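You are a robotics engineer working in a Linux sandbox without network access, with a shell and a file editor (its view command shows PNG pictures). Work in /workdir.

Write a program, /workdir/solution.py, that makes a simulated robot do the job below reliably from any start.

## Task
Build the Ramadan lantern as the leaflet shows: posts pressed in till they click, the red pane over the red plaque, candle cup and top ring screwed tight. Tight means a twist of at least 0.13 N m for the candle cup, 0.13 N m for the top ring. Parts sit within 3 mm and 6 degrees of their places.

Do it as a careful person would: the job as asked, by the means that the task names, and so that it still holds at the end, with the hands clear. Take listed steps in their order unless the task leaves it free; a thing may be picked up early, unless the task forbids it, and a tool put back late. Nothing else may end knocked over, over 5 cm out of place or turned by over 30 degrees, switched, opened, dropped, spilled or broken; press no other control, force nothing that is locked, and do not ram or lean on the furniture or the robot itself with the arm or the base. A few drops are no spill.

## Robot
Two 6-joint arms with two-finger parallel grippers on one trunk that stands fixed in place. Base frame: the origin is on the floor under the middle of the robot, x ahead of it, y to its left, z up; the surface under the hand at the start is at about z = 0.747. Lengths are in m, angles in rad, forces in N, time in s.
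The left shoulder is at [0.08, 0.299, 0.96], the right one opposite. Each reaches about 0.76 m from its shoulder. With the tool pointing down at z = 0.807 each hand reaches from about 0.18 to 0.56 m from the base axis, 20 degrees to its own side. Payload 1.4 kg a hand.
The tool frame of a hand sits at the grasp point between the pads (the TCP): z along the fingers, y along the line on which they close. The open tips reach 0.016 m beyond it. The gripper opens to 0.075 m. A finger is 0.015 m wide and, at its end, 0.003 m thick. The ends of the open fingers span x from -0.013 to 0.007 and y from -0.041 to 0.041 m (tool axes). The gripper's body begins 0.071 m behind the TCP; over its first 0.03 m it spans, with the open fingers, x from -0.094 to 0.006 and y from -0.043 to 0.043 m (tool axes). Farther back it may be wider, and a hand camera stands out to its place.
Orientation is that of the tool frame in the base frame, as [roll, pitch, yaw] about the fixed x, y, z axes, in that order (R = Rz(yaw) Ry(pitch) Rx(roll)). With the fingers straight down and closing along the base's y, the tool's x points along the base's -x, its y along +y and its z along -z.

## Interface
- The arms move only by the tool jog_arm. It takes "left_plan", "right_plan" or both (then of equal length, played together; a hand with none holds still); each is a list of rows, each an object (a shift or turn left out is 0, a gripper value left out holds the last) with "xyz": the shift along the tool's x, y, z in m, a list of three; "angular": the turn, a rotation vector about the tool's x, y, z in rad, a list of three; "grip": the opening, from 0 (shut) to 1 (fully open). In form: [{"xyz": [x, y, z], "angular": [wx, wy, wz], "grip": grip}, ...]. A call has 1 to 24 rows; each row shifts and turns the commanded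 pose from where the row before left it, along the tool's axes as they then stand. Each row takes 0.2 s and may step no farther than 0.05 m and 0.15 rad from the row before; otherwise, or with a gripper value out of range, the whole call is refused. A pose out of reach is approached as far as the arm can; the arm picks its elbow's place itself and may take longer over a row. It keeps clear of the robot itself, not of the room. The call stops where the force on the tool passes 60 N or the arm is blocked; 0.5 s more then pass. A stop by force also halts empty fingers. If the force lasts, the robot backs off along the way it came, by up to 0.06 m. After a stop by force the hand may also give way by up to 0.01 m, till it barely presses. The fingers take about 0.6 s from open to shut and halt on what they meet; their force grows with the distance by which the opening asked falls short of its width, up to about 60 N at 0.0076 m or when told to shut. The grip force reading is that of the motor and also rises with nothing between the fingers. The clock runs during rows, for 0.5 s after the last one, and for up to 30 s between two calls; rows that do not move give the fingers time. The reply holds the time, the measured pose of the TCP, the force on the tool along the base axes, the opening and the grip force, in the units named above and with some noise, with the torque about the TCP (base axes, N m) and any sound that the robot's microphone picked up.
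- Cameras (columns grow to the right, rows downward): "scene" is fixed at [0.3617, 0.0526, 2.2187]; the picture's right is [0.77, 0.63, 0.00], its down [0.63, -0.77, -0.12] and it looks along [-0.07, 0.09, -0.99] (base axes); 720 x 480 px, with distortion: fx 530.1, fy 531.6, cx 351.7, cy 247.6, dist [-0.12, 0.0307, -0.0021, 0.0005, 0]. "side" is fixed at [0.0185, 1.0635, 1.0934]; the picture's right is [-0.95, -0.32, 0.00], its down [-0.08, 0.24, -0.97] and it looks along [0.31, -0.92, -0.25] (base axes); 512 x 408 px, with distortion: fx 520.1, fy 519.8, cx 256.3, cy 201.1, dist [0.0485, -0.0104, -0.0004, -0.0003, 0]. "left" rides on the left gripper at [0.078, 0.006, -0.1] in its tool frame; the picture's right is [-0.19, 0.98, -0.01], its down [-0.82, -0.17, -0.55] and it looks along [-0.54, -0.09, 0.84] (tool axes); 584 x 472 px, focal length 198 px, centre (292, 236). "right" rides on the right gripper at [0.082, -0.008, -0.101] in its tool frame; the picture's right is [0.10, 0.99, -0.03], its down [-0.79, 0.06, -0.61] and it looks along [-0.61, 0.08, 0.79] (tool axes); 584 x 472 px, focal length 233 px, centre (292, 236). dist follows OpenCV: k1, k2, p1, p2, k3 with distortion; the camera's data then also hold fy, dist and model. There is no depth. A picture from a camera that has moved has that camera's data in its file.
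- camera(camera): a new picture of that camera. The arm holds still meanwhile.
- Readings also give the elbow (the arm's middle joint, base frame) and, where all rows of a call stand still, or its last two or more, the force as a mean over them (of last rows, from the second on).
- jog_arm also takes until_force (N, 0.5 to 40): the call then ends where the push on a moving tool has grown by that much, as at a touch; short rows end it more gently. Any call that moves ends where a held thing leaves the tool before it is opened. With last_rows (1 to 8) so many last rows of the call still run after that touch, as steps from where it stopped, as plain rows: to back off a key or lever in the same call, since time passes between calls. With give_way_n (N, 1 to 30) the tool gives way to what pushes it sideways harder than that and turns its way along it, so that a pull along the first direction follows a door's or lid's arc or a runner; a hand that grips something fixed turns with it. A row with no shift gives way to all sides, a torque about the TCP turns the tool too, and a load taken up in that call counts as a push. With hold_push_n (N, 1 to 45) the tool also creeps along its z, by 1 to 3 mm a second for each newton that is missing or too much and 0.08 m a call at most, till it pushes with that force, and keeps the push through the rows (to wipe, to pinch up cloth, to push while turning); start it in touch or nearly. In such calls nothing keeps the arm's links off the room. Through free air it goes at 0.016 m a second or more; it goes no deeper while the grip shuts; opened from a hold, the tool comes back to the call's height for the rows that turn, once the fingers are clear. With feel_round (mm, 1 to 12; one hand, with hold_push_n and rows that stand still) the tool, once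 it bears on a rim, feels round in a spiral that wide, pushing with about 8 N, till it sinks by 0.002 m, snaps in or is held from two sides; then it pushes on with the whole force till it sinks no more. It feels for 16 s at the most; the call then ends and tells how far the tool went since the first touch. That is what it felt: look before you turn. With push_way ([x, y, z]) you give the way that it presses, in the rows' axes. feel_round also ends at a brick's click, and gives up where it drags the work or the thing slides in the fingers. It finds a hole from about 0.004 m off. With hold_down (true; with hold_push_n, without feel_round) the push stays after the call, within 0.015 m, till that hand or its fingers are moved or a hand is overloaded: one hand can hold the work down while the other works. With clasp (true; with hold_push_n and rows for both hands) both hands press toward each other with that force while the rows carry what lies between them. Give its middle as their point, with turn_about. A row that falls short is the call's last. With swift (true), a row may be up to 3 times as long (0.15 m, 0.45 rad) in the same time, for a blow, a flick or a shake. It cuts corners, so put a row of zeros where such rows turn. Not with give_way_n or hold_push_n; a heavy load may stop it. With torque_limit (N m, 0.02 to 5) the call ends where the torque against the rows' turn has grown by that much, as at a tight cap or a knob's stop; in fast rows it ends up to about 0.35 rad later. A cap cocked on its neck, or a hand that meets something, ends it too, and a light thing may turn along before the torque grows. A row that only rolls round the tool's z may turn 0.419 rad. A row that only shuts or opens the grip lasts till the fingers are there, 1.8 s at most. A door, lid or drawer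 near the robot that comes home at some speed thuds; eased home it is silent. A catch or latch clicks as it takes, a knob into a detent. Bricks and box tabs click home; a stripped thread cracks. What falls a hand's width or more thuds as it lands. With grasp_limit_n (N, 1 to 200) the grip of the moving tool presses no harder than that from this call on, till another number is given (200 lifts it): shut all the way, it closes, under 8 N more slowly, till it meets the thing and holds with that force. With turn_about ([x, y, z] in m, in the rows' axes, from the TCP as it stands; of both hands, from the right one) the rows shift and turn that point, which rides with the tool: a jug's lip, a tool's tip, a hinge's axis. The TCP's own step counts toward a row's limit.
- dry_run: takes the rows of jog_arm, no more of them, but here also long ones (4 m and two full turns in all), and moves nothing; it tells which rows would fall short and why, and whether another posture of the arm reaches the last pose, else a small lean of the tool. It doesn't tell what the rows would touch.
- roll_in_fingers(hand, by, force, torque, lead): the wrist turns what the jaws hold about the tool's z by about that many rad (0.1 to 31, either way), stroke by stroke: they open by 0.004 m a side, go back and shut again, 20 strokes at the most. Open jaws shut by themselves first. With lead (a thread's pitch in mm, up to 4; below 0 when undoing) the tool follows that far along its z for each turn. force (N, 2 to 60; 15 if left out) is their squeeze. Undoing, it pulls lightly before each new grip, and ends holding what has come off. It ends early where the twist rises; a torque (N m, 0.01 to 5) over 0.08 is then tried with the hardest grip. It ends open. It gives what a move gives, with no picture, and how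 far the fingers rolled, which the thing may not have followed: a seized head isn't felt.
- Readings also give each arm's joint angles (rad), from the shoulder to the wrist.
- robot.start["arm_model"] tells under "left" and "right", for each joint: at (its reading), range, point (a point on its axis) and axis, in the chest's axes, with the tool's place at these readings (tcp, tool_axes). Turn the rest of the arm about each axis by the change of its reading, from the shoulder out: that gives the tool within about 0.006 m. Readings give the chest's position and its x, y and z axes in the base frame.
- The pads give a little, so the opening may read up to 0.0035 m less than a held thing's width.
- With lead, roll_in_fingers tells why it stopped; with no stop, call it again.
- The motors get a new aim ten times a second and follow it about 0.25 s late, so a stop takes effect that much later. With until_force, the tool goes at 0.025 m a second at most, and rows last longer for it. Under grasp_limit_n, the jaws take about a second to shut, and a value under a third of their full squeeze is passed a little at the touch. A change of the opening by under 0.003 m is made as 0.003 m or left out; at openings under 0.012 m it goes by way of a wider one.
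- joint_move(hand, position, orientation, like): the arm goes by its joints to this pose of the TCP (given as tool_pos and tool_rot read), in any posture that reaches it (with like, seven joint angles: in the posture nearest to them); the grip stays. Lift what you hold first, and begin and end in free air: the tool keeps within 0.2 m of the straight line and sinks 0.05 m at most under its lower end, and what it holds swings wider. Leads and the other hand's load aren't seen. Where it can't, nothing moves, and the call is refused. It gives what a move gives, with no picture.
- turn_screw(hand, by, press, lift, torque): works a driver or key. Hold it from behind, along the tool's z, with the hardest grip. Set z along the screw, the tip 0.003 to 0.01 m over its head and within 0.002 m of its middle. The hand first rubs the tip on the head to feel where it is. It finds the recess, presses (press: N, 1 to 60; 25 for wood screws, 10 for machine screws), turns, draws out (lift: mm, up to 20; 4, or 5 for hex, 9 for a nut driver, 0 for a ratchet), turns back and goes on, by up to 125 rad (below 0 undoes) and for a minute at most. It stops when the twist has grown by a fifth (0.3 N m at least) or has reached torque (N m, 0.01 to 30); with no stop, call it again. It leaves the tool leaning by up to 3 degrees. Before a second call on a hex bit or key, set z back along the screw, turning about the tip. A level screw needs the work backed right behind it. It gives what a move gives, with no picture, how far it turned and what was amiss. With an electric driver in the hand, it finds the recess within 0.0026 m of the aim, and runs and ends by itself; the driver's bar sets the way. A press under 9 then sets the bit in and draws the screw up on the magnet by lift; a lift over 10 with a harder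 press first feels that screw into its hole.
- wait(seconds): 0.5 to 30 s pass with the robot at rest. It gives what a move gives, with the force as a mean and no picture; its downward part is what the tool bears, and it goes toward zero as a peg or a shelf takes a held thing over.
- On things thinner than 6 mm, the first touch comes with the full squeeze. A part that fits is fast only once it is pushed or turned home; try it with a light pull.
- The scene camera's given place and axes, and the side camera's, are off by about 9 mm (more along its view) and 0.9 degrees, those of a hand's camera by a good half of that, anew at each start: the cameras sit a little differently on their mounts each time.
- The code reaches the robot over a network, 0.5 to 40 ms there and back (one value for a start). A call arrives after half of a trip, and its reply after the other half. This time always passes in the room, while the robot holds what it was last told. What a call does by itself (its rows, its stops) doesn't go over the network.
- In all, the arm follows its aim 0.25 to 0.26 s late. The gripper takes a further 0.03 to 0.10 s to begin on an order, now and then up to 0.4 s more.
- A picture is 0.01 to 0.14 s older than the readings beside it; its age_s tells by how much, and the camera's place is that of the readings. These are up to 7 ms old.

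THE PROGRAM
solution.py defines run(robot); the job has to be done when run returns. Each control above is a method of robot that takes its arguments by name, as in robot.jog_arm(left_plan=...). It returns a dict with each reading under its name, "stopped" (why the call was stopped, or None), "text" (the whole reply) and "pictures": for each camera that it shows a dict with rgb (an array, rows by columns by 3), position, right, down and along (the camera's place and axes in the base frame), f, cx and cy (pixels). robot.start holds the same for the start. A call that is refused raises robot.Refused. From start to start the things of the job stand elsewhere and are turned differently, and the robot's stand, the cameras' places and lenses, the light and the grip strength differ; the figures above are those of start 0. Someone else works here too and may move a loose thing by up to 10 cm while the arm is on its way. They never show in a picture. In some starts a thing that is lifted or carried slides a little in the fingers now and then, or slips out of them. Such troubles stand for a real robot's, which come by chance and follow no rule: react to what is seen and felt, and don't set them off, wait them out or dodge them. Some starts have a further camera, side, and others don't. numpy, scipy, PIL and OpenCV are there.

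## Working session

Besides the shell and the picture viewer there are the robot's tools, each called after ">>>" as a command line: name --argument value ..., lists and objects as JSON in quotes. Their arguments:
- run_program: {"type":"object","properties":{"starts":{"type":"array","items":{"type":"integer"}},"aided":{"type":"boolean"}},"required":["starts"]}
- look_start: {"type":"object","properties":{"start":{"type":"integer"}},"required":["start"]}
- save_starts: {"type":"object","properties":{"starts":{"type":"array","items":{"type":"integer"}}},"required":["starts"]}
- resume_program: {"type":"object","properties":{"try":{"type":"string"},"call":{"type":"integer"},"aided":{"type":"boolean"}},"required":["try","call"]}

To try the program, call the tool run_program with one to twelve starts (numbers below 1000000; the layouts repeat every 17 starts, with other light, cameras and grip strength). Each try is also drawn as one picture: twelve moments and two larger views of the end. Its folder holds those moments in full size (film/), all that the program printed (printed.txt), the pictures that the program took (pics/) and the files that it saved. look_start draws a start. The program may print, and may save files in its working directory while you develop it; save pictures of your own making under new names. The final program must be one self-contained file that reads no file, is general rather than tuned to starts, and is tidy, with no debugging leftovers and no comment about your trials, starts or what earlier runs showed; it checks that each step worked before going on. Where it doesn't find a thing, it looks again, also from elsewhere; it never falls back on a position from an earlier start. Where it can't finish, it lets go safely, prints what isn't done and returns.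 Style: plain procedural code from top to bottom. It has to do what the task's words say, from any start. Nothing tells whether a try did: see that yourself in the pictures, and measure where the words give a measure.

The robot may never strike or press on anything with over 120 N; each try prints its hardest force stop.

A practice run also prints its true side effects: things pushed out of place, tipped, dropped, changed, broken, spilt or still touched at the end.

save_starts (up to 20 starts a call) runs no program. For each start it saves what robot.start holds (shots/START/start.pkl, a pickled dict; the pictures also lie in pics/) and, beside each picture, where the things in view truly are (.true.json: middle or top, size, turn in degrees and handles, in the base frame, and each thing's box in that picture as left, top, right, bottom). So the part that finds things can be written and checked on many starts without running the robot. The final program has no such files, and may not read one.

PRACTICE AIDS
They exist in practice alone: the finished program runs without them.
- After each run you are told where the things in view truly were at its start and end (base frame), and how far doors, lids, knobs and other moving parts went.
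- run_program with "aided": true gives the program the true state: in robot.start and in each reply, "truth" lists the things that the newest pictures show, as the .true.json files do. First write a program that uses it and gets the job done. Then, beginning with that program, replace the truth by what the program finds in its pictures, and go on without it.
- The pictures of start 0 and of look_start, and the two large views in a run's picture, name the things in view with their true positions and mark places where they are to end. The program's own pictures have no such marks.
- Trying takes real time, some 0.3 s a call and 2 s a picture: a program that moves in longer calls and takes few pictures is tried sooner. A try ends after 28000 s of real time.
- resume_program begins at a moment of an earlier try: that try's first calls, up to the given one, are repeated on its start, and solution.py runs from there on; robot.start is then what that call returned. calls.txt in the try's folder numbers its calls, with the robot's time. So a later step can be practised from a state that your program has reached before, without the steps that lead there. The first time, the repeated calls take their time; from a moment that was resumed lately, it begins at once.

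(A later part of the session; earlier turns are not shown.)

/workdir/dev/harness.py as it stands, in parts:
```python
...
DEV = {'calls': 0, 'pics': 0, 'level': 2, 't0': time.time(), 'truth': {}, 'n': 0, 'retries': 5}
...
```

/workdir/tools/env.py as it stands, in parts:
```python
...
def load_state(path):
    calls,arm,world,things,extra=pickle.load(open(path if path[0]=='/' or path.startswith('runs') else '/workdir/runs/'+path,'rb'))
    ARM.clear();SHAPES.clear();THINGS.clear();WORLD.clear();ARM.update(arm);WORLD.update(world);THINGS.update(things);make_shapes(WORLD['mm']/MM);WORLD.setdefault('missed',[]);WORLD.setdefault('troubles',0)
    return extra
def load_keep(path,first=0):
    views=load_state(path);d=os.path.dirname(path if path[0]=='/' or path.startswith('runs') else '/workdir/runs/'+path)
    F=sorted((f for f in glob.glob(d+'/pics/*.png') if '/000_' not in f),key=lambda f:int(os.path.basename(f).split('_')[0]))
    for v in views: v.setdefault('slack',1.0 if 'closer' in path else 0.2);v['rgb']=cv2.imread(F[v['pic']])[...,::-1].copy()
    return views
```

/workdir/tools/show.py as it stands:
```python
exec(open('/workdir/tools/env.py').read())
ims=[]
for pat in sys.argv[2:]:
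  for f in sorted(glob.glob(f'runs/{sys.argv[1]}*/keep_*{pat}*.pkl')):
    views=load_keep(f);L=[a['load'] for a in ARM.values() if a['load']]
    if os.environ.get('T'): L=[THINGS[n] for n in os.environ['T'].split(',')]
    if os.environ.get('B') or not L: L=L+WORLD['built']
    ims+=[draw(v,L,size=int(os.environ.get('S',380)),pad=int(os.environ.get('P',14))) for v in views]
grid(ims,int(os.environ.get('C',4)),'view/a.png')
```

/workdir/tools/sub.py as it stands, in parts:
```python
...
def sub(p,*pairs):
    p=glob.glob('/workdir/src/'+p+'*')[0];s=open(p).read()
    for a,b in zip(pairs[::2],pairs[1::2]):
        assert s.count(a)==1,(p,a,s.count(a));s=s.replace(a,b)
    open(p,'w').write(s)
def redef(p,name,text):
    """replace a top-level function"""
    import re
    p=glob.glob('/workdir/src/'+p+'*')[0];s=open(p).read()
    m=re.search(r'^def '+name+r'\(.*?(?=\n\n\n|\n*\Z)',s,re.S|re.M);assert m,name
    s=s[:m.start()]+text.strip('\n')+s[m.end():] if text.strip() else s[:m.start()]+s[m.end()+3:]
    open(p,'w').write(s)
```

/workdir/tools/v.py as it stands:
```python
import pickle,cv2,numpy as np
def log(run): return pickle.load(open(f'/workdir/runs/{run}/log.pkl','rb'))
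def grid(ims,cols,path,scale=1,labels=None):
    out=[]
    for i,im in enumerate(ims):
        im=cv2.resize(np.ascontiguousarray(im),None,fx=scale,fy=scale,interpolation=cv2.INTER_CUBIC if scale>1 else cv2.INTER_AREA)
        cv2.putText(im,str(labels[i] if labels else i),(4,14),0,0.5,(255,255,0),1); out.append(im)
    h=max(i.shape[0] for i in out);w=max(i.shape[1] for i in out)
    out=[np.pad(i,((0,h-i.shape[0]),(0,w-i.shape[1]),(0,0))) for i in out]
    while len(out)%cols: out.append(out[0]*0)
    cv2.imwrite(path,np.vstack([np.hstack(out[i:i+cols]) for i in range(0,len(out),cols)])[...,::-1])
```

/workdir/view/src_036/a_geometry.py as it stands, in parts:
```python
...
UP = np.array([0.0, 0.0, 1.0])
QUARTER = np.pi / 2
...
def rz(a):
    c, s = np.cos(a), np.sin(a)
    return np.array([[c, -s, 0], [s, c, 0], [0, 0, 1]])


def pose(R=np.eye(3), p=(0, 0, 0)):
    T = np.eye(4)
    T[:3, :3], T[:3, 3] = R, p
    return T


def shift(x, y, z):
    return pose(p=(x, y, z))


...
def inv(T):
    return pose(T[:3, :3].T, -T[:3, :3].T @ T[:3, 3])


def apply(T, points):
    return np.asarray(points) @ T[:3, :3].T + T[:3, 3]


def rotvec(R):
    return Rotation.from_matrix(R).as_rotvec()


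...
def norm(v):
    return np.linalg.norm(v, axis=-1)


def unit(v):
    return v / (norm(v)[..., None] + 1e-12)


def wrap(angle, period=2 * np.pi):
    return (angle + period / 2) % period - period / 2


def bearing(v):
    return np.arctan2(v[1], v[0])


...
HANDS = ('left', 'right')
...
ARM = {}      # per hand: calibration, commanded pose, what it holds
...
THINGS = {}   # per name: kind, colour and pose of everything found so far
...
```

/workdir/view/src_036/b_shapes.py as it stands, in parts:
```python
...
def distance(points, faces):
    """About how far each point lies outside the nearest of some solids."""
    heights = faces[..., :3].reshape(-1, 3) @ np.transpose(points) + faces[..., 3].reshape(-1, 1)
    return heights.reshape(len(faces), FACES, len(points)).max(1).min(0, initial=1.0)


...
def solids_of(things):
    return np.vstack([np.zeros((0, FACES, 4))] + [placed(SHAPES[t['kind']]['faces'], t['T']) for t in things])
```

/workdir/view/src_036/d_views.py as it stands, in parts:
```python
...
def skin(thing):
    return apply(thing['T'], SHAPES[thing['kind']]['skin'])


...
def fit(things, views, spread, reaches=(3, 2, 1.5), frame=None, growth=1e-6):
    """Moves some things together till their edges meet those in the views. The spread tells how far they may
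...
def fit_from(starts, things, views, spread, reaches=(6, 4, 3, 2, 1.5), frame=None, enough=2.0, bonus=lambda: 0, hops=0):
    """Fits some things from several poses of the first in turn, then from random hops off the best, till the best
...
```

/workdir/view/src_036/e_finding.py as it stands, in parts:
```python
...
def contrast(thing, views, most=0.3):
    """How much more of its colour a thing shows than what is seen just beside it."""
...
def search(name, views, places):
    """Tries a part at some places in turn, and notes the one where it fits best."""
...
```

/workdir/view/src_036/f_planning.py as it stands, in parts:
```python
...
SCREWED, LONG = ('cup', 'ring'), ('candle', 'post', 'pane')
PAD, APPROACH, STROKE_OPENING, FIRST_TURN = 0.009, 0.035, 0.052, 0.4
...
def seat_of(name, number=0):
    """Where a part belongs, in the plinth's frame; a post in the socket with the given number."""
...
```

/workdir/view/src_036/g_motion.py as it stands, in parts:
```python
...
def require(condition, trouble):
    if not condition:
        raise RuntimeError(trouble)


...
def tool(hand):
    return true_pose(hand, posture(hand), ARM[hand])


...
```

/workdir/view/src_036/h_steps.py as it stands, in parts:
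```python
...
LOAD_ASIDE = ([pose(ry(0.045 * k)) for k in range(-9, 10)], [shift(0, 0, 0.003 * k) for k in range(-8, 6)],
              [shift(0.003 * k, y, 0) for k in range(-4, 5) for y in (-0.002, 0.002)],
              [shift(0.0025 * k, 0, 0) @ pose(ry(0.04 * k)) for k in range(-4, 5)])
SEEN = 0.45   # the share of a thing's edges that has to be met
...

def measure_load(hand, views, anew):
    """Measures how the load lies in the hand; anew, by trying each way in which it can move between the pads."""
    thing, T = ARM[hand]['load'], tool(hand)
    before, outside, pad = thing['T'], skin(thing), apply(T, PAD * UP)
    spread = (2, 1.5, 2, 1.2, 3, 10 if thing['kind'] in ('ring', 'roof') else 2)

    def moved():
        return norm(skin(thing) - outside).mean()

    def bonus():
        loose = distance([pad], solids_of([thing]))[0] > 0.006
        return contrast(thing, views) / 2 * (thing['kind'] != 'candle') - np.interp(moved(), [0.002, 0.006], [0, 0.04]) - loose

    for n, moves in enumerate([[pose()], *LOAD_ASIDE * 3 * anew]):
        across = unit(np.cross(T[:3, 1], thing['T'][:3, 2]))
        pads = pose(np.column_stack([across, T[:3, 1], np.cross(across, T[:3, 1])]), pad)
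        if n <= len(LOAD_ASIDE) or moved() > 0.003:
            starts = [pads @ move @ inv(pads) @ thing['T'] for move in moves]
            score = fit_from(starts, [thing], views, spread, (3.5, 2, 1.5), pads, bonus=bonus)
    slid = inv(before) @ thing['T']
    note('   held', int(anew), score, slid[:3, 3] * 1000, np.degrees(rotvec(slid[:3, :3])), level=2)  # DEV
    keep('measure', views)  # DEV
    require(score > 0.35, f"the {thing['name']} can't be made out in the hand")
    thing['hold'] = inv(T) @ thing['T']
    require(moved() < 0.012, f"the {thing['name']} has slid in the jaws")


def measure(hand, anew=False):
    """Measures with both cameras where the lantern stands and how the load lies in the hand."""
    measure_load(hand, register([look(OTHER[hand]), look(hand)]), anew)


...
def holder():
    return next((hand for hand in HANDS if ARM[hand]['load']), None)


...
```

```bash
cd /workdir && cat > tools/u10.py <<'EOF'
exec(open('/workdir/tools/env.py').read())
run,a,b=sys.argv[1],int(sys.argv[2]),int(sys.argv[3])
out=[]
for f in sorted(glob.glob(f'runs/{run}/keep_*measure.pkl')):
    n=int(f.split('keep_')[1][:4])
    if a<=n<=b:
        load_state(f);h=holder();t=ARM[h]['load'];S=THINGS['plinth']['T']@seat_of(t['name'])
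        if (inv(S)@t['T'])[0,0]<0: S=S@pose(rz(np.pi))
        D=inv(S)@t['T'];G=inv(S)@tool(h)@inv(ARM[h]['goal'])@S
        out.append(f"{n} rot {np.degrees(rotvec(D[:3,:3])).round(1)} offgoal {np.degrees(rotvec(G[:3,:3])).round(1)}")
for i in range(0,len(out),2): print(' | '.join(out[i:i+2]))
EOF
python3 tools/u10.py 036_start52 590 900; T=green B=1 S=520 C=2 P=6 python3 tools/show.py 036_start52 0649_meas 0814_meas
```

```text
593 rot [ 0.2 -0.1  2.6] offgoal [-0.  -0.3  0.4] | 598 rot [-0.2 -1.1 -0.2] offgoal [ 0.1  0.1 -0. ]
608 rot [0.3 1.  0.2] offgoal [-0.2  0.3 -0. ] | 616 rot [ 0.4 -0.2  1.4] offgoal [ 0.8 -0.1 -0. ]
620 rot [-0.1  0.2 -0.1] offgoal [-0.   0.1  0. ] | 626 rot [-0.2  0.3 -0.1] offgoal [-0.3  0.3 -0.2]
629 rot [-0.1  0.  -0.2] offgoal [ 0.   0.2 -0.1] | 637 rot [-0.3  0.5 -0.2] offgoal [-0.4  0.4 -0.1]
640 rot [-0.2  0.1  0.2] offgoal [-0.   0.   0.2] | 649 rot [-0.1  0.5 -0. ] offgoal [-0.1  0.4 -0.1]
652 rot [ 0.5 -0.1  0.1] offgoal [ 0.2  0.2 -0. ] | 658 rot [-0.2  0.1 -0.2] offgoal [0.1 0.  0.1]
661 rot [ 0.2 -0.1 -0.1] offgoal [-0.  -0.  -0.1] | 668 rot [-0.4  0.5 -0.1] offgoal [-0.3  0.3 -0.1]
671 rot [-0.2  0.3 -0.2] offgoal [-0.3  0.3 -0.1] | 681 rot [-0.3  0.2  0.4] offgoal [-0.3  0.3  0.1]
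689 rot [ 0.2 -0.1 -0.2] offgoal [ 0.2 -0.3  0.1] | 693 rot [-0.  -0.5 -0.1] offgoal [ 0.1 -0.1 -0.1]
703 rot [-0.1  0.5  0.3] offgoal [-0.3  0.5  0.1] | 706 rot [-0.   0.1 -0. ] offgoal [-0.   0.1  0. ]
716 rot [-0.2  0.3 -0. ] offgoal [-0.2  0.3 -0.1] | 719 rot [-0.3 -0.2 -1.4] offgoal [0.2 0.1 0. ]
725 rot [-0.3  0.3  0.8] offgoal [-0.3  0.2  0.4] | 728 rot [-0.1  0.3  0.4] offgoal [-0.2  0.1  0.4]
736 rot [-0.6  1.3 -1. ] offgoal [-0.5  1.3 -0.6] | 739 rot [ 0.3  0.  -0.6] offgoal [ 0.2  0.2 -0.5]
749 rot [-0.5  1.1 -0.2] offgoal [-0.3  0.9 -0.1] | 752 rot [ 0.2  1.1 -0.2] offgoal [-0.   0.9 -0.3]
762 rot [ 0.  -0.   1.1] offgoal [0.  0.2 0.5] | 770 rot [ 0.7 -0.2  1.1] offgoal [ 0.3 -0.6  0.2]
775 rot [-0.3 -0.1 -0. ] offgoal [-0.2 -0.  -0.1] | 785 rot [-0.1 -0.2  0. ] offgoal [-0.  -0.4  0.1]
788 rot [-0.4 -0.1 -0. ] offgoal [-0.5 -0.1  0. ] | 793 rot [-0.2 -0.1  0.1] offgoal [-0.4  0.2  0.1]
800 rot [-0.1  0.3  0.2] offgoal [0.1 0.1 0.1] | 804 rot [ 0.1 -0.4  0.2] offgoal [-0.1 -0.2 -0.1]
814 rot [-0.2  0.  -0.5] offgoal [ 0.1  0.1 -0. ] | 822 rot [0.  0.7 0.2] offgoal [0.  0.5 0.1]
826 rot [-0.3  1.  -0.1] offgoal [-0.1  0.  -0.1] | 831 rot [-0.2  0.3  0.2] offgoal [-0.5  0.3  0.1]
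834 rot [-0.2  0.2 -0.2] offgoal [ 0. -0.  0.] | 844 rot [-0.2 -0.1  0.1] offgoal [-0.3  0.1 -0.1]
847 rot [-0.3 -1.4 -0.9] offgoal [-0.2 -0.1  0.1] | 857 rot [ 0.5  0.3 -0. ] offgoal [0.5 0.2 0.2]
860 rot [ 0.3  0.3 -0.4] offgoal [ 0.5  0.3 -0.1] | 870 rot [-0.5  0.9 -0.3] offgoal [-0.6  0.8 -0.1]
873 rot [-0.2  0.2 -0.3] offgoal [ 0.1  0.4 -0.1] | 883 rot [-0.7  0.1  0.1] offgoal [-0.6  0.3 -0.1]
886 rot [-0.6 -0.3 -0.1] offgoal [-0.4 -0.   0.1] | 893 rot [0.3 0.4 0.4] offgoal [0.3 0.1 0.4]
```

View /workdir/view/a.png

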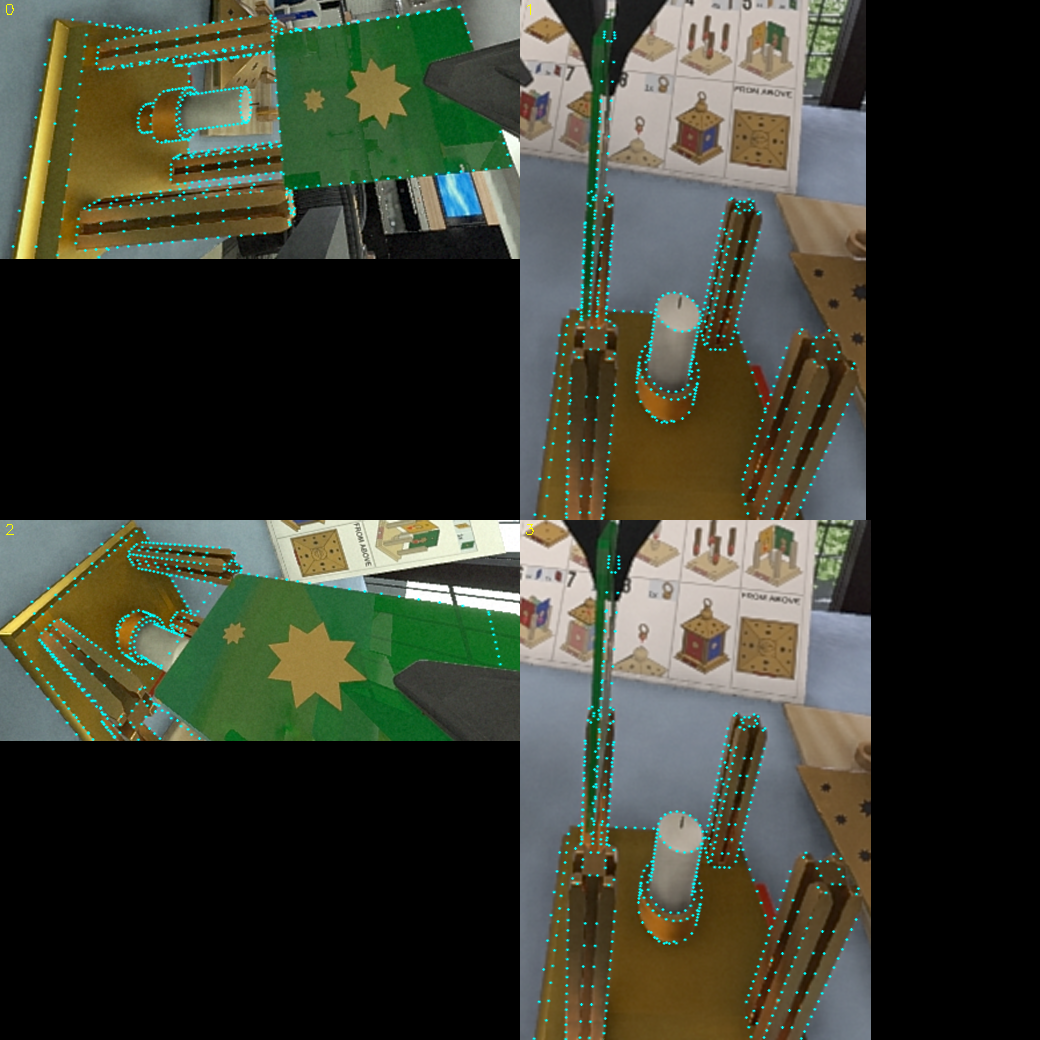

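```bash
cd /workdir && cat > tools/u11.py <<'EOF'
exec(open('/workdir/tools/env.py').read())
for run in sorted(glob.glob('runs/036*')):
    rows={}
    for f in sorted(glob.glob(run+'/keep_*measure.pkl')):
        c,arm,w,th,v=pickle.load(open(f,'rb'))
        h=next(h for h in HANDS if arm[h]['load']);t=arm[h]['load']
        if t['kind'] in sys.argv[1:] and len(v)==2:
            H=t['hold'];k=np.abs(H[1,:2]).argmax();n=H[:3,k]*np.sign(H[1,k]);z=H[:3,2];ac=unit(np.cross([0,1,0],z))
            yaw=np.degrees(n@ac);lean=np.degrees(z[1]);y=((H[:3,3]-PAD*UP)@n)*1000
            rows.setdefault((h[0],t['name'][:2]+t['name'][-1]),[]).append((yaw,lean,y))
    print(run[-2:],' '.join(f"{k[0]}{k[1]}x{len(r)}({np.median(r,0)[0]:.1f},{np.median(r,0)[1]:.1f},{np.median(r,0)[2]:.1f})" for k,r in rows.items()))
EOF
python3 tools/u11.py pane; python3 tools/u11.py post; cat src/c_calibration.py | head -60
```

```text
51 ryewx3(0.7,-0.4,0.3) rgrnx3(0.6,-0.2,1.2) rblex3(0.7,-0.5,0.5) lredx7(1.7,-0.5,0.7)
52 rgrnx50(-3.4,-0.1,-0.0) ryewx5(-2.3,-0.3,1.9) rblex3(-0.0,-0.2,0.2) rredx7(-3.7,-0.3,0.1)
53 rgrnx3(1.7,0.5,2.2) rblex16(0.2,-0.2,-2.5) ryewx7(-1.6,-0.3,0.3) rredx7(-0.0,0.0,-2.6)
55 lyewx3(-0.1,0.1,-0.1) lgrnx3(-0.2,0.1,0.1) lblex7(2.0,0.2,1.2) lredx3(-0.2,0.2,-0.0)
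56 rgrnx3(-0.5,-0.0,0.3) rblex5(-0.5,-0.0,0.4) ryewx3(-0.9,-1.5,-2.3) rredx3(-0.1,0.1,0.0)
57 lblex5(-2.3,-0.2,-2.3) lyewx3(-0.2,0.1,-0.1) lgrnx3(0.0,0.0,-0.1) lredx16(0.6,0.1,-0.5)
58 rblex3(-0.4,0.0,-0.0) ryewx3(-0.2,0.2,0.0) rgrnx7(-2.6,0.3,-1.6) rredx3(-0.7,0.2,0.0)
59 lblex3(0.5,0.0,0.0) lyewx7(1.0,0.8,-0.6) lgrnx3(0.1,-0.2,-0.1) lredx3(0.1,0.0,0.1)
60 
61 ryewx3(-2.7,-0.4,-1.2) rgrnx3(-0.0,-1.3,-2.0) rblex3(-0.0,-1.4,-1.9) rredx7(-2.5,0.0,-1.3)
62 ryewx3(0.1,0.0,0.1) lyewx3(-0.1,-0.0,-0.7) rgrnx3(0.2,0.0,0.3) rblex3(0.1,-0.1,0.1) rredx7(-0.6,0.3,3.1)
71 lgrnx16(0.2,0.0,2.8) lblex3(0.1,0.1,0.0) lyewx5(-2.1,-0.2,-1.5) lredx3(-1.8,0.0,-1.6)
51 lpo3x3(-0.5,-0.1,-0.2) lpo4x3(-0.3,-0.2,-0.0) lpo1x11(-0.1,-0.1,-0.3) lpo2x3(-0.0,0.6,-0.1)
52 lpo3x3(-1.8,0.6,-0.0) lpo4x5(-2.1,0.2,0.0) lpo2x3(-1.8,0.1,0.2) lpo1x3(-2.1,0.3,0.3)
53 lpo3x3(-0.2,0.3,0.0) lpo4x3(-0.0,0.2,0.1) lpo1x3(0.6,0.5,0.0) lpo2x3(-0.3,0.2,0.1)
55 lpo2x3(-0.0,-0.2,0.0) lpo4x3(-0.3,0.0,-0.1) lpo1x5(0.3,-0.3,-0.0) lpo3x10(4.1,0.2,-0.4)
56 lpo3x3(-2.3,-0.2,0.0) lpo4x5(2.3,0.0,-0.2) lpo1x11(-2.3,-0.3,-0.0) lpo2x3(1.7,-0.0,-0.0)
57 lpo2x4(0.1,0.4,-0.2) lpo3x3(-0.0,0.0,-0.0) lpo1x3(-0.3,-0.1,0.0) lpo4x3(-0.2,-0.3,-0.0)
58 lpo3x3(-0.5,-0.4,0.4) lpo4x3(2.2,0.7,0.4) lpo1x3(0.0,0.1,0.3) lpo2x3(0.8,0.9,0.4)
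59 lpo3x3(-0.6,0.0,0.6) lpo2x3(-0.8,0.0,0.2) lpo4x5(-0.9,0.3,0.3) lpo1x3(-1.1,0.3,0.2)
60 lpo2x3(-0.0,0.1,0.0) lpo3x3(-2.1,-0.4,0.1) lpo1x3(3.5,0.5,-0.3) lpo4x3(-0.2,-0.5,0.0)
61 lpo4x3(0.9,0.8,0.3) lpo3x3(0.5,-0.1,0.1) lpo2x3(0.1,-0.4,0.4) lpo1x5(2.2,0.2,0.1)
62 lpo4x3(-0.0,0.0,-0.0) lpo3x3(-0.3,-0.3,-0.3) lpo2x3(-0.2,0.0,-0.0) lpo1x3(-0.0,0.2,-0.2)
71 lpo2x3(-0.6,-0.2,0.0) lpo1x3(-0.7,0.1,0.1) lpo4x3(1.4,-0.0,0.1) lpo3x5(0.3,-0.0,0.1)
# ---------------------------------------------------------------- calibration of both arms from their pictures

CENTRE = np.array([291.5, 235.5])
SIZE = np.array([584, 472])
USUAL_FLEX = np.array([0, 0.0008, 0.0015, 0.006, 0.02, 0])
# How far each may be off: joint offsets, joint flex, camera mount (shift, turn), foot of the arm (shift, turn).
ARM_SPREAD = np.r_[[0.04] * 6, 1e-8, 0.0005, 0.001, 0.004, 0.012, 1e-8, np.repeat([0.006, 0.008, 0.015, 0.01], 3)]


def arm_from(x, hand):
    return {'offset': x[:6], 'flex': USUAL_FLEX + x[6:12], 'mount': ARM[hand]['bracket'] @ nudge(x[12:18]),
            'base': shift(*FOOT[hand]) @ nudge(x[18:24]) @ shift(*-FOOT[hand])}


def lens_poses(views, x):
    arms = {hand: arm_from(part, hand) for hand, part in zip(HANDS, x.reshape(2, -1))}
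    return np.array([true_pose(v['hand'], v['q'], arms[v['hand']]) @ arms[v['hand']]['mount'] for v in views])


def features(view):
    sift = cv2.SIFT_create(nfeatures=900, contrastThreshold=0.015, enable_precise_upscale=True)
    keys, looks = sift.detectAndCompute(cv2.cvtColor(view['rgb'], cv2.COLOR_RGB2GRAY), beside_gripper(view, 25))
    if len(keys) < 2:
        return np.zeros((2, 2)), np.zeros((2, 128), np.float32)
    return (np.array([k.pt for k in keys]) - CENTRE) / view['f'], np.sqrt(looks / looks.sum(1, keepdims=True))


def matches(one, other, found, found_other):
    """Pairs of features in two views that look alike and agree with one motion of the camera."""
    likeness = found[1] @ found_other[1].T
    rows, best = np.arange(len(likeness)), likeness.argmax(1)
    first = likeness[rows, best]
    likeness[rows, best] = 0
    pairs = np.c_[rows, best][1 - first < 0.6 * (1 - likeness.max(1))]
    a, b = found[0][pairs[:, 0]], found_other[0][pairs[:, 1]]
    plane = unit(np.cross(rays(one, a * one['f'] + CENTRE), one['T'][:3, 3] - other['T'][:3, 3]))
    likely = (np.abs((plane * rays(other, b * other['f'] + CENTRE)).sum(1)) < 0.25) & (norm(a - b) > 0.02)
    if likely.sum() < 14:
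        return []
    _, agree = cv2.findEssentialMat(a[likely], b[likely], np.eye(3), cv2.RANSAC, 0.99, 0.9 / one['f'], 100)
    return [] if agree is None or agree.sum() < 12 else pairs[likely][agree.ravel() > 0]


def sightings(views):
    """For the features seen in three views or more: the view, the feature's number and its place in the view."""
    found, parent, tracks = [features(view) for view in views], {}, {}

    def root(key):
        while parent.setdefault(key, key) != key:
            key = parent[key]
        return key

    for i, one in enumerate(views):
        for j, other in enumerate(views[:i]):
            if norm(apply(one['T'], 0.3 * UP) - apply(other['T'], 0.3 * UP)) < 0.55:
                for a, b in matches(one, other, found[i], found[j]):
                    parent[root((i, a))] = root((j, b))
    for key in list(parent):
        tracks.setdefault(root(key), []).append(key)
    tracks = [t for t in tracks.values() if 3 <= len(t) == len({i for i, _ in t})]
```

```bash
cd /workdir && cat > /tmp/e.py <<'EOF'
import sys;sys.path.insert(0,'/workdir/tools')
from sub import *
sub('h_',"""              [shift(0.003 * k, y, 0) for k in range(-4, 5) for y in (-0.002, 0.002)],
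""","""              [shift(0.003 * k, 0, 0) for k in range(-4, 5)],
""")
redef('h_','measure_load','''def pads_on(thing, T):
    """The frame between the pads of a tool, with its z along what they hold."""
    across = unit(np.cross(T[:3, 1], thing['T'][:3, 2]))
    return pose(np.column_stack([across, T[:3, 1], np.cross(across, T[:3, 1])]), apply(T, PAD * UP))


def squared_up(thing, pads):
    """A long part's pose in the pads' frame, set flat and midway between them."""
    T = inv(pads) @ thing['T']
    turn = bearing(T[:, 0])
    return pose(rz(turn - wrap(turn, QUARTER)), T[:3, 3] * [1, 0, 1]) if thing['kind'] in LONG else T


def measure_load(hand, views, anew):
    """Measures how the load lies in the hand; anew, by trying each way in which it can move between the pads."""
    thing, T = ARM[hand]['load'], tool(hand)
    kind, outside = thing['kind'], skin(thing)
    before = thing['T']  # DEV
    spread = (2, 0.12, 2, 0.12, 3, 0.15) if kind in LONG else (2, 1.5, 2, 1.2, 3, 10)

    def moved():
        return norm(skin(thing) - outside).mean()

    def bonus():
        loose = distance([pads[:3, 3]], solids_of([thing]))[0] > 0.006
        return contrast(thing, views) / 2 * (kind != 'candle') - np.interp(moved(), [0.002, 0.006], [0, 0.04]) - loose

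    for n, moves in enumerate([[pose()], *LOAD_ASIDE * 3 * anew]):
        pads = pads_on(thing, T)
        if n <= len(LOAD_ASIDE) or moved() > 0.003:
            starts = [pads @ move @ squared_up(thing, pads) for move in moves]
            score = fit_from(starts, [thing], views, spread, (3.5, 2, 1.5), pads, bonus=bonus)
    slid = inv(before) @ thing['T']  # DEV
    note('   held', int(anew), score, slid[:3, 3] * 1000, np.degrees(rotvec(slid[:3, :3])), level=2)  # DEV
    keep('measure', views)  # DEV
    require(score > 0.35, f"the {thing['name']} can't be made out in the hand")
    thing['hold'] = inv(T) @ thing['T']
    require(moved() < 0.012, f"the {thing['name']} has slid in the jaws")
''')
EOF
python3 /tmp/e.py; cat > tools/u12.py <<'EOF'
exec(open('/workdir/tools/env.py').read())
def keep(*a): pass
LAST=[]
def note(*a,level=1): LAST[:]=a
if os.environ.get('SP'):
    import inspect;src=open('src/h_steps.py').read();a=src.index('def measure_load');b=src.index('\ndef ',a+5)
    exec(src[a:b].replace('(2, 0.12, 2, 0.12, 3, 0.15)',os.environ['SP']))
A=[]
for run in sorted(glob.glob('runs/036*')):
    rows={}
    for f in sorted(glob.glob(run+'/keep_*measure.pkl')):
        c,arm,w,th,v=pickle.load(open(f,'rb'))
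        h=next(h for h in HANDS if arm[h]['load']);t=arm[h]['load'];key=(h[0],t['name'][:2]+t['name'][-1])
        if t['kind'] in sys.argv[1:] and len(v)==2 and len(rows.get(key,[]))<2:
            views=load_keep(f);t=ARM[h]['load'];s0=fit([t],views,(.01,)*6,(1.5,))[0]
            try: measure_load(h,views,False)
            except RuntimeError: pass
            H=t['hold'];k=np.abs(H[1,:2]).argmax();n=H[:3,k]*np.sign(H[1,k]);z=H[:3,2];ac=unit(np.cross([0,1,0],z))
            rows.setdefault(key,[]).append((np.degrees(n@ac),np.degrees(z[1]),H[1,3]*1000,s0,fit([t],views,(.01,)*6,(1.5,))[0]));A.append(rows[key][-1])
    print(run[-2:],' '.join(f"{k[0]}{k[1]}({np.median(r,0)[0]:.1f},{np.median(r,0)[1]:.1f},{np.median(r,0)[2]:.1f})" for k,r in rows.items()))
print(np.std(A,0),np.mean(A,0))
EOF
python3 tools/u12.py pane & SP="(2,0.3,2,0.3,3,0.4)" python3 tools/u12.py pane > /tmp/b.txt; wait; cat /tmp/b.txt
```

```text
51 ryew(0.6,-0.3,0.9) rgrn(0.0,-0.0,0.2) rble(-0.0,-0.1,0.2) lred(-0.2,0.1,-0.3)
52 rgrn(0.3,-0.1,0.5) ryew(0.2,-0.1,0.3) rble(0.2,-0.1,0.4) rred(0.3,-0.1,0.3)
53 rgrn(0.1,-0.0,0.1) rble(0.1,-0.1,0.4) ryew(0.1,-0.1,0.3) rred(0.1,-0.1,0.2)
55 lyew(-0.1,0.1,-0.3) lgrn(-0.1,0.0,-0.1) lble(-0.2,-0.0,-0.1) lred(-0.2,0.2,-0.4)
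56 rgrn(-0.0,-0.0,0.1) rble(-0.1,0.0,-0.1) ryew(-0.0,0.0,0.0) rred(-0.1,0.0,-0.1)
57 lble(-0.3,0.1,-0.5) lyew(-0.2,0.1,-0.4) lgrn(-0.2,-0.0,-0.0) lred(-0.1,0.1,-0.2)
58 rble(-0.3,0.0,-0.2) ryew(-0.2,0.1,-0.3) rgrn(-0.3,0.2,-0.5) rred(-0.4,0.1,-0.4)
59 lble(0.2,-0.1,0.1) lyew(-0.0,0.0,-0.0) lgrn(0.0,-0.1,0.2) lred(0.1,-0.0,0.1)
60 
61 ryew(0.0,0.0,0.1) rgrn(-0.2,0.0,-0.1) rble(-0.1,-0.0,0.1) rred(-0.1,0.0,-0.0)
62 ryew(0.1,-0.1,0.2) lyew(-0.3,0.0,-0.2) rgrn(0.2,-0.0,0.2) rble(0.2,-0.1,0.2) rred(0.1,0.0,0.0)
71 lgrn(0.0,-0.0,0.0) lble(0.1,0.0,-0.0) lyew(0.1,-0.1,0.1) lred(0.1,0.0,-0.0)
[0.2  0.1  0.29 0.08 0.09] [-0.01 -0.01  0.02  0.73  0.77]
51 ryew(0.9,-0.4,1.2) rgrn(-0.6,0.3,-0.2) rble(-0.2,-0.1,0.5) lred(-0.3,0.1,-0.4)
52 rgrn(0.3,-0.2,0.7) ryew(0.3,-0.1,0.5) rble(0.2,-0.2,0.6) rred(0.3,-0.1,0.5)
53 rgrn(0.1,0.0,0.2) rble(0.2,-0.2,0.7) ryew(0.1,-0.2,0.5) rred(0.2,-0.1,0.3)
55 lyew(-0.2,0.1,-0.4) lgrn(-0.2,0.1,-0.1) lble(-0.2,-0.0,-0.1) lred(-0.2,0.2,-0.5)
56 rgrn(-0.1,-0.0,0.2) rble(-0.2,0.0,-0.0) ryew(-0.1,0.0,0.1) rred(-0.1,0.1,-0.2)
57 lble(-0.2,0.1,-0.8) lyew(-0.3,0.2,-0.5) lgrn(-0.4,-0.0,0.0) lred(-0.1,0.2,-0.3)
58 rble(-0.4,0.0,-0.2) ryew(-0.3,0.2,-0.5) rgrn(-0.3,0.3,-0.7) rred(-0.7,0.2,-0.4)
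59 lble(0.4,-0.1,0.1) lyew(-0.0,0.1,-0.1) lgrn(0.1,-0.2,0.3) lred(0.1,0.0,0.1)
60 
61 ryew(-0.1,0.0,0.2) rgrn(-0.3,0.1,-0.1) rble(-0.1,-0.0,0.3) rred(-0.2,0.1,0.0)
62 ryew(0.1,-0.1,0.3) lyew(-0.3,0.0,-0.5) rgrn(0.2,-0.0,0.3) rble(0.2,-0.1,0.3) rred(0.2,0.0,-0.0)
71 lgrn(0.1,0.0,0.0) lble(0.2,0.1,-0.1) lyew(0.2,-0.1,0.0) lred(0.1,-0.0,0.0)
[0.32 0.16 0.44 0.08 0.08] [-0.03  0.    0.04  0.73  0.78]
```

```bash
cd /workdir && sed -i 's/(2, 0.12, 2, 0.12, 3, 0.15)/(2, 0.2, 2, 0.2, 3, 0.3)/' src/h_steps.py && cat > tools/u13.py <<'EOF'
exec(open('/workdir/tools/env.py').read())
for run in sorted(glob.glob('runs/03[56]*')):
    rows={}
    for f in sorted(glob.glob(run+'/keep_*measure.pkl')):
        c,arm,w,th,v=pickle.load(open(f,'rb'))
        h=next(h for h in HANDS if arm[h]['load']);t=arm[h]['load']
        if t['kind'] in sys.argv[1:] and len(v)==2:
            H=t['hold'];P=apply(inv(H),PAD*UP)
            rows.setdefault((h[0],t['name']),[]).append((np.degrees(H[1,2]),apply(H,P[2]*UP)[1]*1000,P[2]/w['mm']))
    print(run[-2:],' '.join(f"{k[0]}{k[1]}x{len(r)}({np.median(r,0)[0]:.1f},{np.median(r,0)[1]:.1f},z{np.median(r,0)[2]:.0f})" for k,r in rows.items()))
EOF
python3 tools/u13.py cup roof ring; sed -n '/^#954/,/^#995 seated/p' runs/036_start53/log.txt | grep -v "home" | cut -c1-110; ls runs/036_start53 | grep keep_09[5-9]; T=ring S=300 C=4 P=30 python3 tools/show.py 036_start53 097*_meas 098*_meas 0995_seat
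```

```text
39 lcupx5(-0.0,-0.6,z24) rroofx3(-0.1,-0.1,z61) lringx6(-4.7,-0.7,z5)
42 lcupx3(0.0,-0.0,z23) lroofx3(0.1,0.0,z61) lringx3(2.5,0.4,z8)
43 lcupx3(-0.1,0.0,z23)
46 lcupx20(-0.5,0.5,z22) rroofx3(0.0,-0.0,z60) lringx5(-2.3,0.6,z3)
49 lcupx3(0.0,-0.0,z24)
54 lcupx3(0.3,0.3,z24)
51 lcupx3(-0.0,0.0,z24) rroofx3(0.2,1.1,z60) lringx3(1.7,0.0,z4)
52 lcupx3(0.9,-0.0,z23) rroofx3(-0.4,0.3,z60) lringx3(-2.5,0.1,z3)
53 lcupx5(1.0,0.2,z23) rroofx3(-0.3,-0.1,z59) lringx8(0.0,0.1,z6)
55 lcupx3(0.3,-0.0,z23) lroofx3(-0.5,-0.6,z61) lringx3(0.0,-0.2,z7)
56 lcupx3(0.0,-0.2,z22) rroofx3(0.0,-0.4,z59) rringx3(-3.0,-0.1,z3)
57 lcupx3(0.6,-0.0,z22) lroofx3(0.5,-0.3,z60) lringx3(0.3,-0.2,z5)
58 lcupx3(0.1,0.0,z20) rroofx3(-0.4,-0.1,z60) lringx3(-0.4,0.3,z5)
59 lcupx3(0.1,0.0,z23) lroofx3(0.3,0.3,z59) lringx3(0.0,1.6,z29)
60 lcupx3(-0.8,-0.1,z24)
61 lcupx3(0.1,0.0,z21) rroofx3(-0.1,-0.1,z61) rringx3(-2.1,0.3,z4)
62 lcupx3(0.1,0.0,z23) rroofx3(0.0,0.2,z59) rringx3(-0.5,0.0,z5)
71 lcupx3(-0.5,0.2,z25) lroofx3(0.0,-0.0,z61) lringx7(0.1,-0.2,z3)
#954 gripped 0.022 F [-0.93  0.1   1.12] M [0.02, 0.02, 0.02] w 0.021
Trouble: no free way for the left arm.
#956 == trouble956: sim 1442s real 2757s cpu 347s pics 255
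#962 == overring: sim 1472s real 2811s cpu 352s pics 256
#964    lantern right 3 0.75 [-2.    3.13  1.3 ] [ 0.01 -0.16  0.34]
#964    lantern left 46 0.532 [-1.63  0.87  0.15] [ 0.19 -0.82 -1.52]
#964    held 1 0.715 [-0.12  0.75  0.13] [-1.6   1.2   6.61]
#969    lantern right 0 0.748 [ 0.02 -0.19 -0.05] [-0.05  0.02 -0.05]
#969    lantern left 46 0.536 [-0.02 -0.46  3.14] [0.17 0.79 1.84]
#969    held 0 0.683 [ 1.13  1.25 -0.63] [ 0.47 -1.41  3.24]
#969    at [-0.72  4.59  0.52]
#974    tap [ 0.35 -0.37 -2.42] F [-1.   0.3  1.1] M [-0.01, -0.01, -0.01] w 0.021
#976    lantern right 0 0.754 [-0.13 -0.11  0.06] [-0.01  0.02  0.04]
#976    lantern left 7 0.665 [ 3.84 -9.84  1.01] [-1.1  -0.34 -1.03]
#976    held 0 0.738 [ 0.11  0.08 -0.2 ] [-0.2  -0.26 -0.67]
#976    seen [ 2.46  5.84 -3.58]
#979    lantern right 0 0.75 [ 0.    0.03 -0.03] [-0.03  0.01 -0.02]
#979    lantern left 0 0.77 [-1.33  0.89 -0.32] [ 0.56  0.06 -0.12]
#979    held 0 0.738 [-0.01 -0.09  0.44] [ 0.34 -0.2   0.58]
#979    at [1.25 0.92 4.14]
#987    tap [ 0.64  0.63 -2.61] F [-2.   0.5  1.8] M [0.04, 0.13, 0.03] w 0.021
#989    lantern right 0 0.759 [ 0.07 -0.06  0.01] [ 0.   -0.03  0.01]
#989    lantern left 9 0.64 [ 1.9  -0.11  0.24] [-0.16  0.03  0.61]
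#989    held 0 0.656 [-0.31 -0.85  0.19] [-0.01 -0.28  2.37]
#989    seen [-1.4   0.79 -2.66]
#992    >> {'heard': 'thud'}
#995    lantern right 0 0.78 [0.16 0.14 0.  ] [ 0.01 -0.03 -0.02]
#995    lantern left 5 0.682 [-2.66  1.58 -0.99] [ 0.24  0.21 -1.57]
#995 seated ring 0.294 [-2.09  1.51  3.21] [  1.88  -1.18 118.21]
keep_0964_measure.pkl
keep_0969_measure.pkl
keep_0976_measure.pkl
keep_0979_measure.pkl
keep_0989_measure.pkl
keep_0995_seatedring.pkl
```

View /workdir/view/a.png

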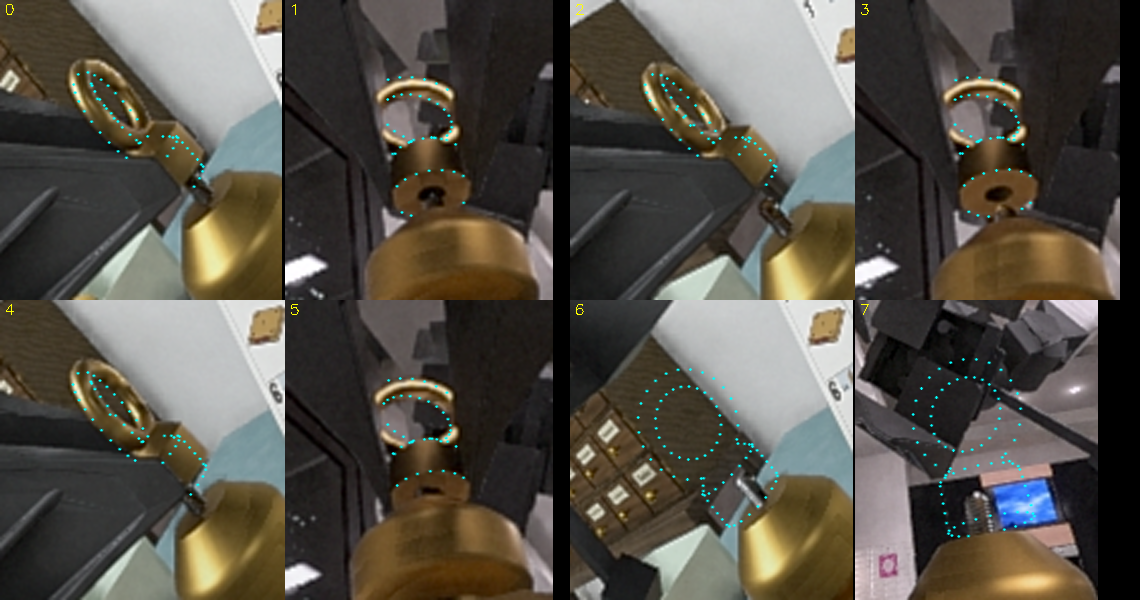

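```bash
cd /workdir && python3 - <<'EOF'
import glob,re
for f in sorted(glob.glob('runs/03[156]*/log.txt')):
    s=open(f).read();out=[]
    for n in ('cup','ring'):
        m=re.search(r'== over'+n+r'(.*?)seated '+n+r' (.*?\])',s,re.S)
        if m:
            L=m[1].split('\n');g=lambda k:[re.sub(r'\s+',' ',l.split(k)[1]) for l in L if k in l]
            out.append(f"{n} tap{g(' tap ')[-1].split(' F')[0]} seen{g(' seen ')[-1]} own {g('lantern ')[-3].split()[2]} held {g(' held ')[-1].split()[1]} -> "+re.sub(r'\s+',' ',m[2]))
    print(f[14:16],' | '.join(out))
EOF
B=1 S=420 C=3 P=10 python3 tools/show.py 036_start53 0969_meas 0979_meas 0989_meas
```

```text
35 cup tap[-0.05 -0.06 -3.63] seen[-0.28 0.17 -3.03] own 0.817 held 0.716 -> 0.723 [0.31 0.31 5.36]
37 cup tap[-0.84 0.69 -5.48] seen[-0.04 0.36 -5.05] own 0.769 held 0.761 -> 0.75 [-0.28 0.25 4.78] | ring tap[ 0.07 0.19 -4.44] seen[ 0.01 -0. -4.66] own 0.667 held 0.686 -> 0.454 [-4.46 15.96 4.99]
40 cup tap[-0.39 0.34 -4.55] seen[-0.77 0.02 -3.69] own 0.798 held 0.73 -> 0.657 [-0.48 0.07 4.82]
41 cup tap[-0.17 0.02 -2.62] seen[ 0.16 0.48 -2.53] own 0.777 held 0.643 -> 0.588 [-0.22 0.13 4.08] | ring tap[ 0.84 -0.54 -4.18] seen[ 0.31 -0.41 -3.93] own 0.561 held 0.56 -> 0.498 [0.43 0.89 4.28]
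39 cup tap[ 0.53 -0.08 -5.08] seen[ 0.1 0.13 -5.02] own 0.812 held 0.853 -> 1.03 [ 0.39 -0.56 4.52]
42 cup tap[ 0.42 0.03 -3.01] seen[ 0.24 0.72 -2.81] own 0.607 held 0.789 -> 0.934 [-0.26 0.29 5.26] | ring tap[-0.18 0.08 -4.58] seen[ 0.57 0.01 -5. ] own 0.755 held 0.87 -> 1.001 [ 0.46 -0.3 5.07]
43 cup tap[-0.54 -0.83 -4.95] seen[-0.54 -0.16 -4.66] own 0.851 held 0.844 -> 1.02 [-0.05 0.11 4.21]
46 cup tap[-0.39 -0.24 -4.62] seen[-0.28 0.22 -5.32] own 0.869 held 0.869 -> 0.907 [ 0.08 -0.01 4.17] | ring tap[ 0.84 0.55 -4.4 ] seen[ 0.34 0.68 -4.59] own 0.607 held 0.809 -> 1.003 [0.78 0.65 3.9 ]
49 cup tap[ 0.29 0.64 -3.76] seen[-0.14 0.29 -3.81] own 0.844 held 0.876 -> 1.074 [0.43 0.41 4.16]
54 cup tap[ 0.28 -0.06 -3.98] seen[ 0.19 -0.15 -3.86] own 0.779 held 0.89 -> 1.089 [-0.15 -0.05 5.03]
51 cup tap[-0.44 -0.94 -3.48] seen[ 0.11 -0.02 -2.88] own 0.759 held 0.736 -> 0.902 [-0.04 0.17 4.54] | ring tap[ 0.25 -0.07 -3.71] seen[-0.01 -0.09 -4. ] own 0.631 held 0.776 -> 0.997 [0.09 0.07 4.2 ]
52 cup tap[ 0.22 -0.04 -4.01] seen[ 0.23 0.59 -4.14] own 0.707 held 0.863 -> 1.048 [ 0.21 -0.07 5.23] | ring tap[ 0.78 -0.67 -4.57] seen[-0.07 -0.09 -4.84] own 0.753 held 0.818 -> 1.018 [-0.15 0.19 5.14]
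53 cup tap[ 1.02 0.52 -3.58] seen[-0.41 -0.37 -2.74] own 0.837 held 0.847 -> 1.077 [0.28 0.24 3.99] | ring tap[ 0.64 0.63 -2.61] seen[-1.4 0.79 -2.66] own 0.64 held 0.656 -> 0.294 [-2.09 1.51 3.21]
55 cup tap[ 0.6 -0.07 -4.62] seen[-0.06 0.11 -4.72] own 0.723 held 0.749 -> 0.883 [0.19 0.08 4.25] | ring tap[ 0.65 -0.14 -4.76] seen[ 0.21 0.07 -4.77] own 0.657 held 0.8 -> 0.755 [0.26 0.78 4.01]
56 cup tap[ 0.2 -0.06 -4.46] seen[ 0.08 0.12 -5.08] own 0.752 held 0.833 -> 0.899 [0.23 0.2 4.34] | ring tap[ 0.44 0.38 -4.19] seen[ 0.06 0.28 -4.25] own 0.752 held 0.828 -> 1.082 [0.24 0.9 4.16]
57 cup tap[-0.12 0.84 -4.79] seen[-0.26 0.43 -4.74] own 0.819 held 0.827 -> 1.032 [0.05 0.08 4.45] | ring tap[ 0.44 0.13 -3.78] seen[-0.55 -0.38 -3.84] own 0.81 held 0.873 -> 1.105 [-0.06 0.39 4.18]
58 cup tap[-0.49 -0.51 -3.6 ] seen[ 0.47 0.11 -3.58] own 0.842 held 0.776 -> 0.971 [0.03 0.07 3.89] | ring tap[ 0.05 0.26 -6.34] seen[ 0.12 0.12 -6.29] own 0.683 held 0.743 -> 0.945 [0.77 0.64 3.5 ]
59 cup tap[ 0. 0.71 -4.27] seen[ 0.43 1.39 -4.05] own 0.64 held 0.776 -> 0.928 [0.17 0.6 5.11] | ring tap[ 0.05 0.29 -4.97] seen[-0.25 0.3 -5.35] own 0.745 held 0.903 -> 0.972 [ 0.22 -0.65 5.29]
60 cup tap[-0.15 0.15 -4.98] seen[ 0.28 0.32 -5.54] own 0.803 held 0.936 -> 0.997 [0.13 0.29 4.07]
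61 cup tap[-0.39 -0.16 -4.4 ] seen[ 0.43 0.69 -4.19] own 0.846 held 0.843 -> 1.02 [ 0.03 -0.04 4.11] | ring tap[-0.11 0.11 -4.67] seen[-0.15 0.34 -4.68] own 0.715 held 0.908 -> 1.084 [-0.03 0.22 3.88]
62 cup tap[ 0.35 0.19 -4.35] seen[-0.06 0.03 -4.86] own 0.82 held 0.741 -> 1.049 [0. 0.19 4.8 ] | ring tap[-0.68 0.1 -4.94] seen[-0.12 0.59 -5.34] own 0.736 held 0.964 -> 1.082 [0.11 0.58 4.92]
71 cup tap[-0.54 -0.12 -5.04] seen[-0.29 -0.14 -4.8 ] own 0.766 held 0.856 -> 1.01 [-0.13 -0.05 5.03] | ring tap[ 0.3 1.17 -4.09] seen[-0.39 0.46 -4.12] own 0.651 held 0.942 -> 0.943 [ 0.78 -0.25 4.52]
```

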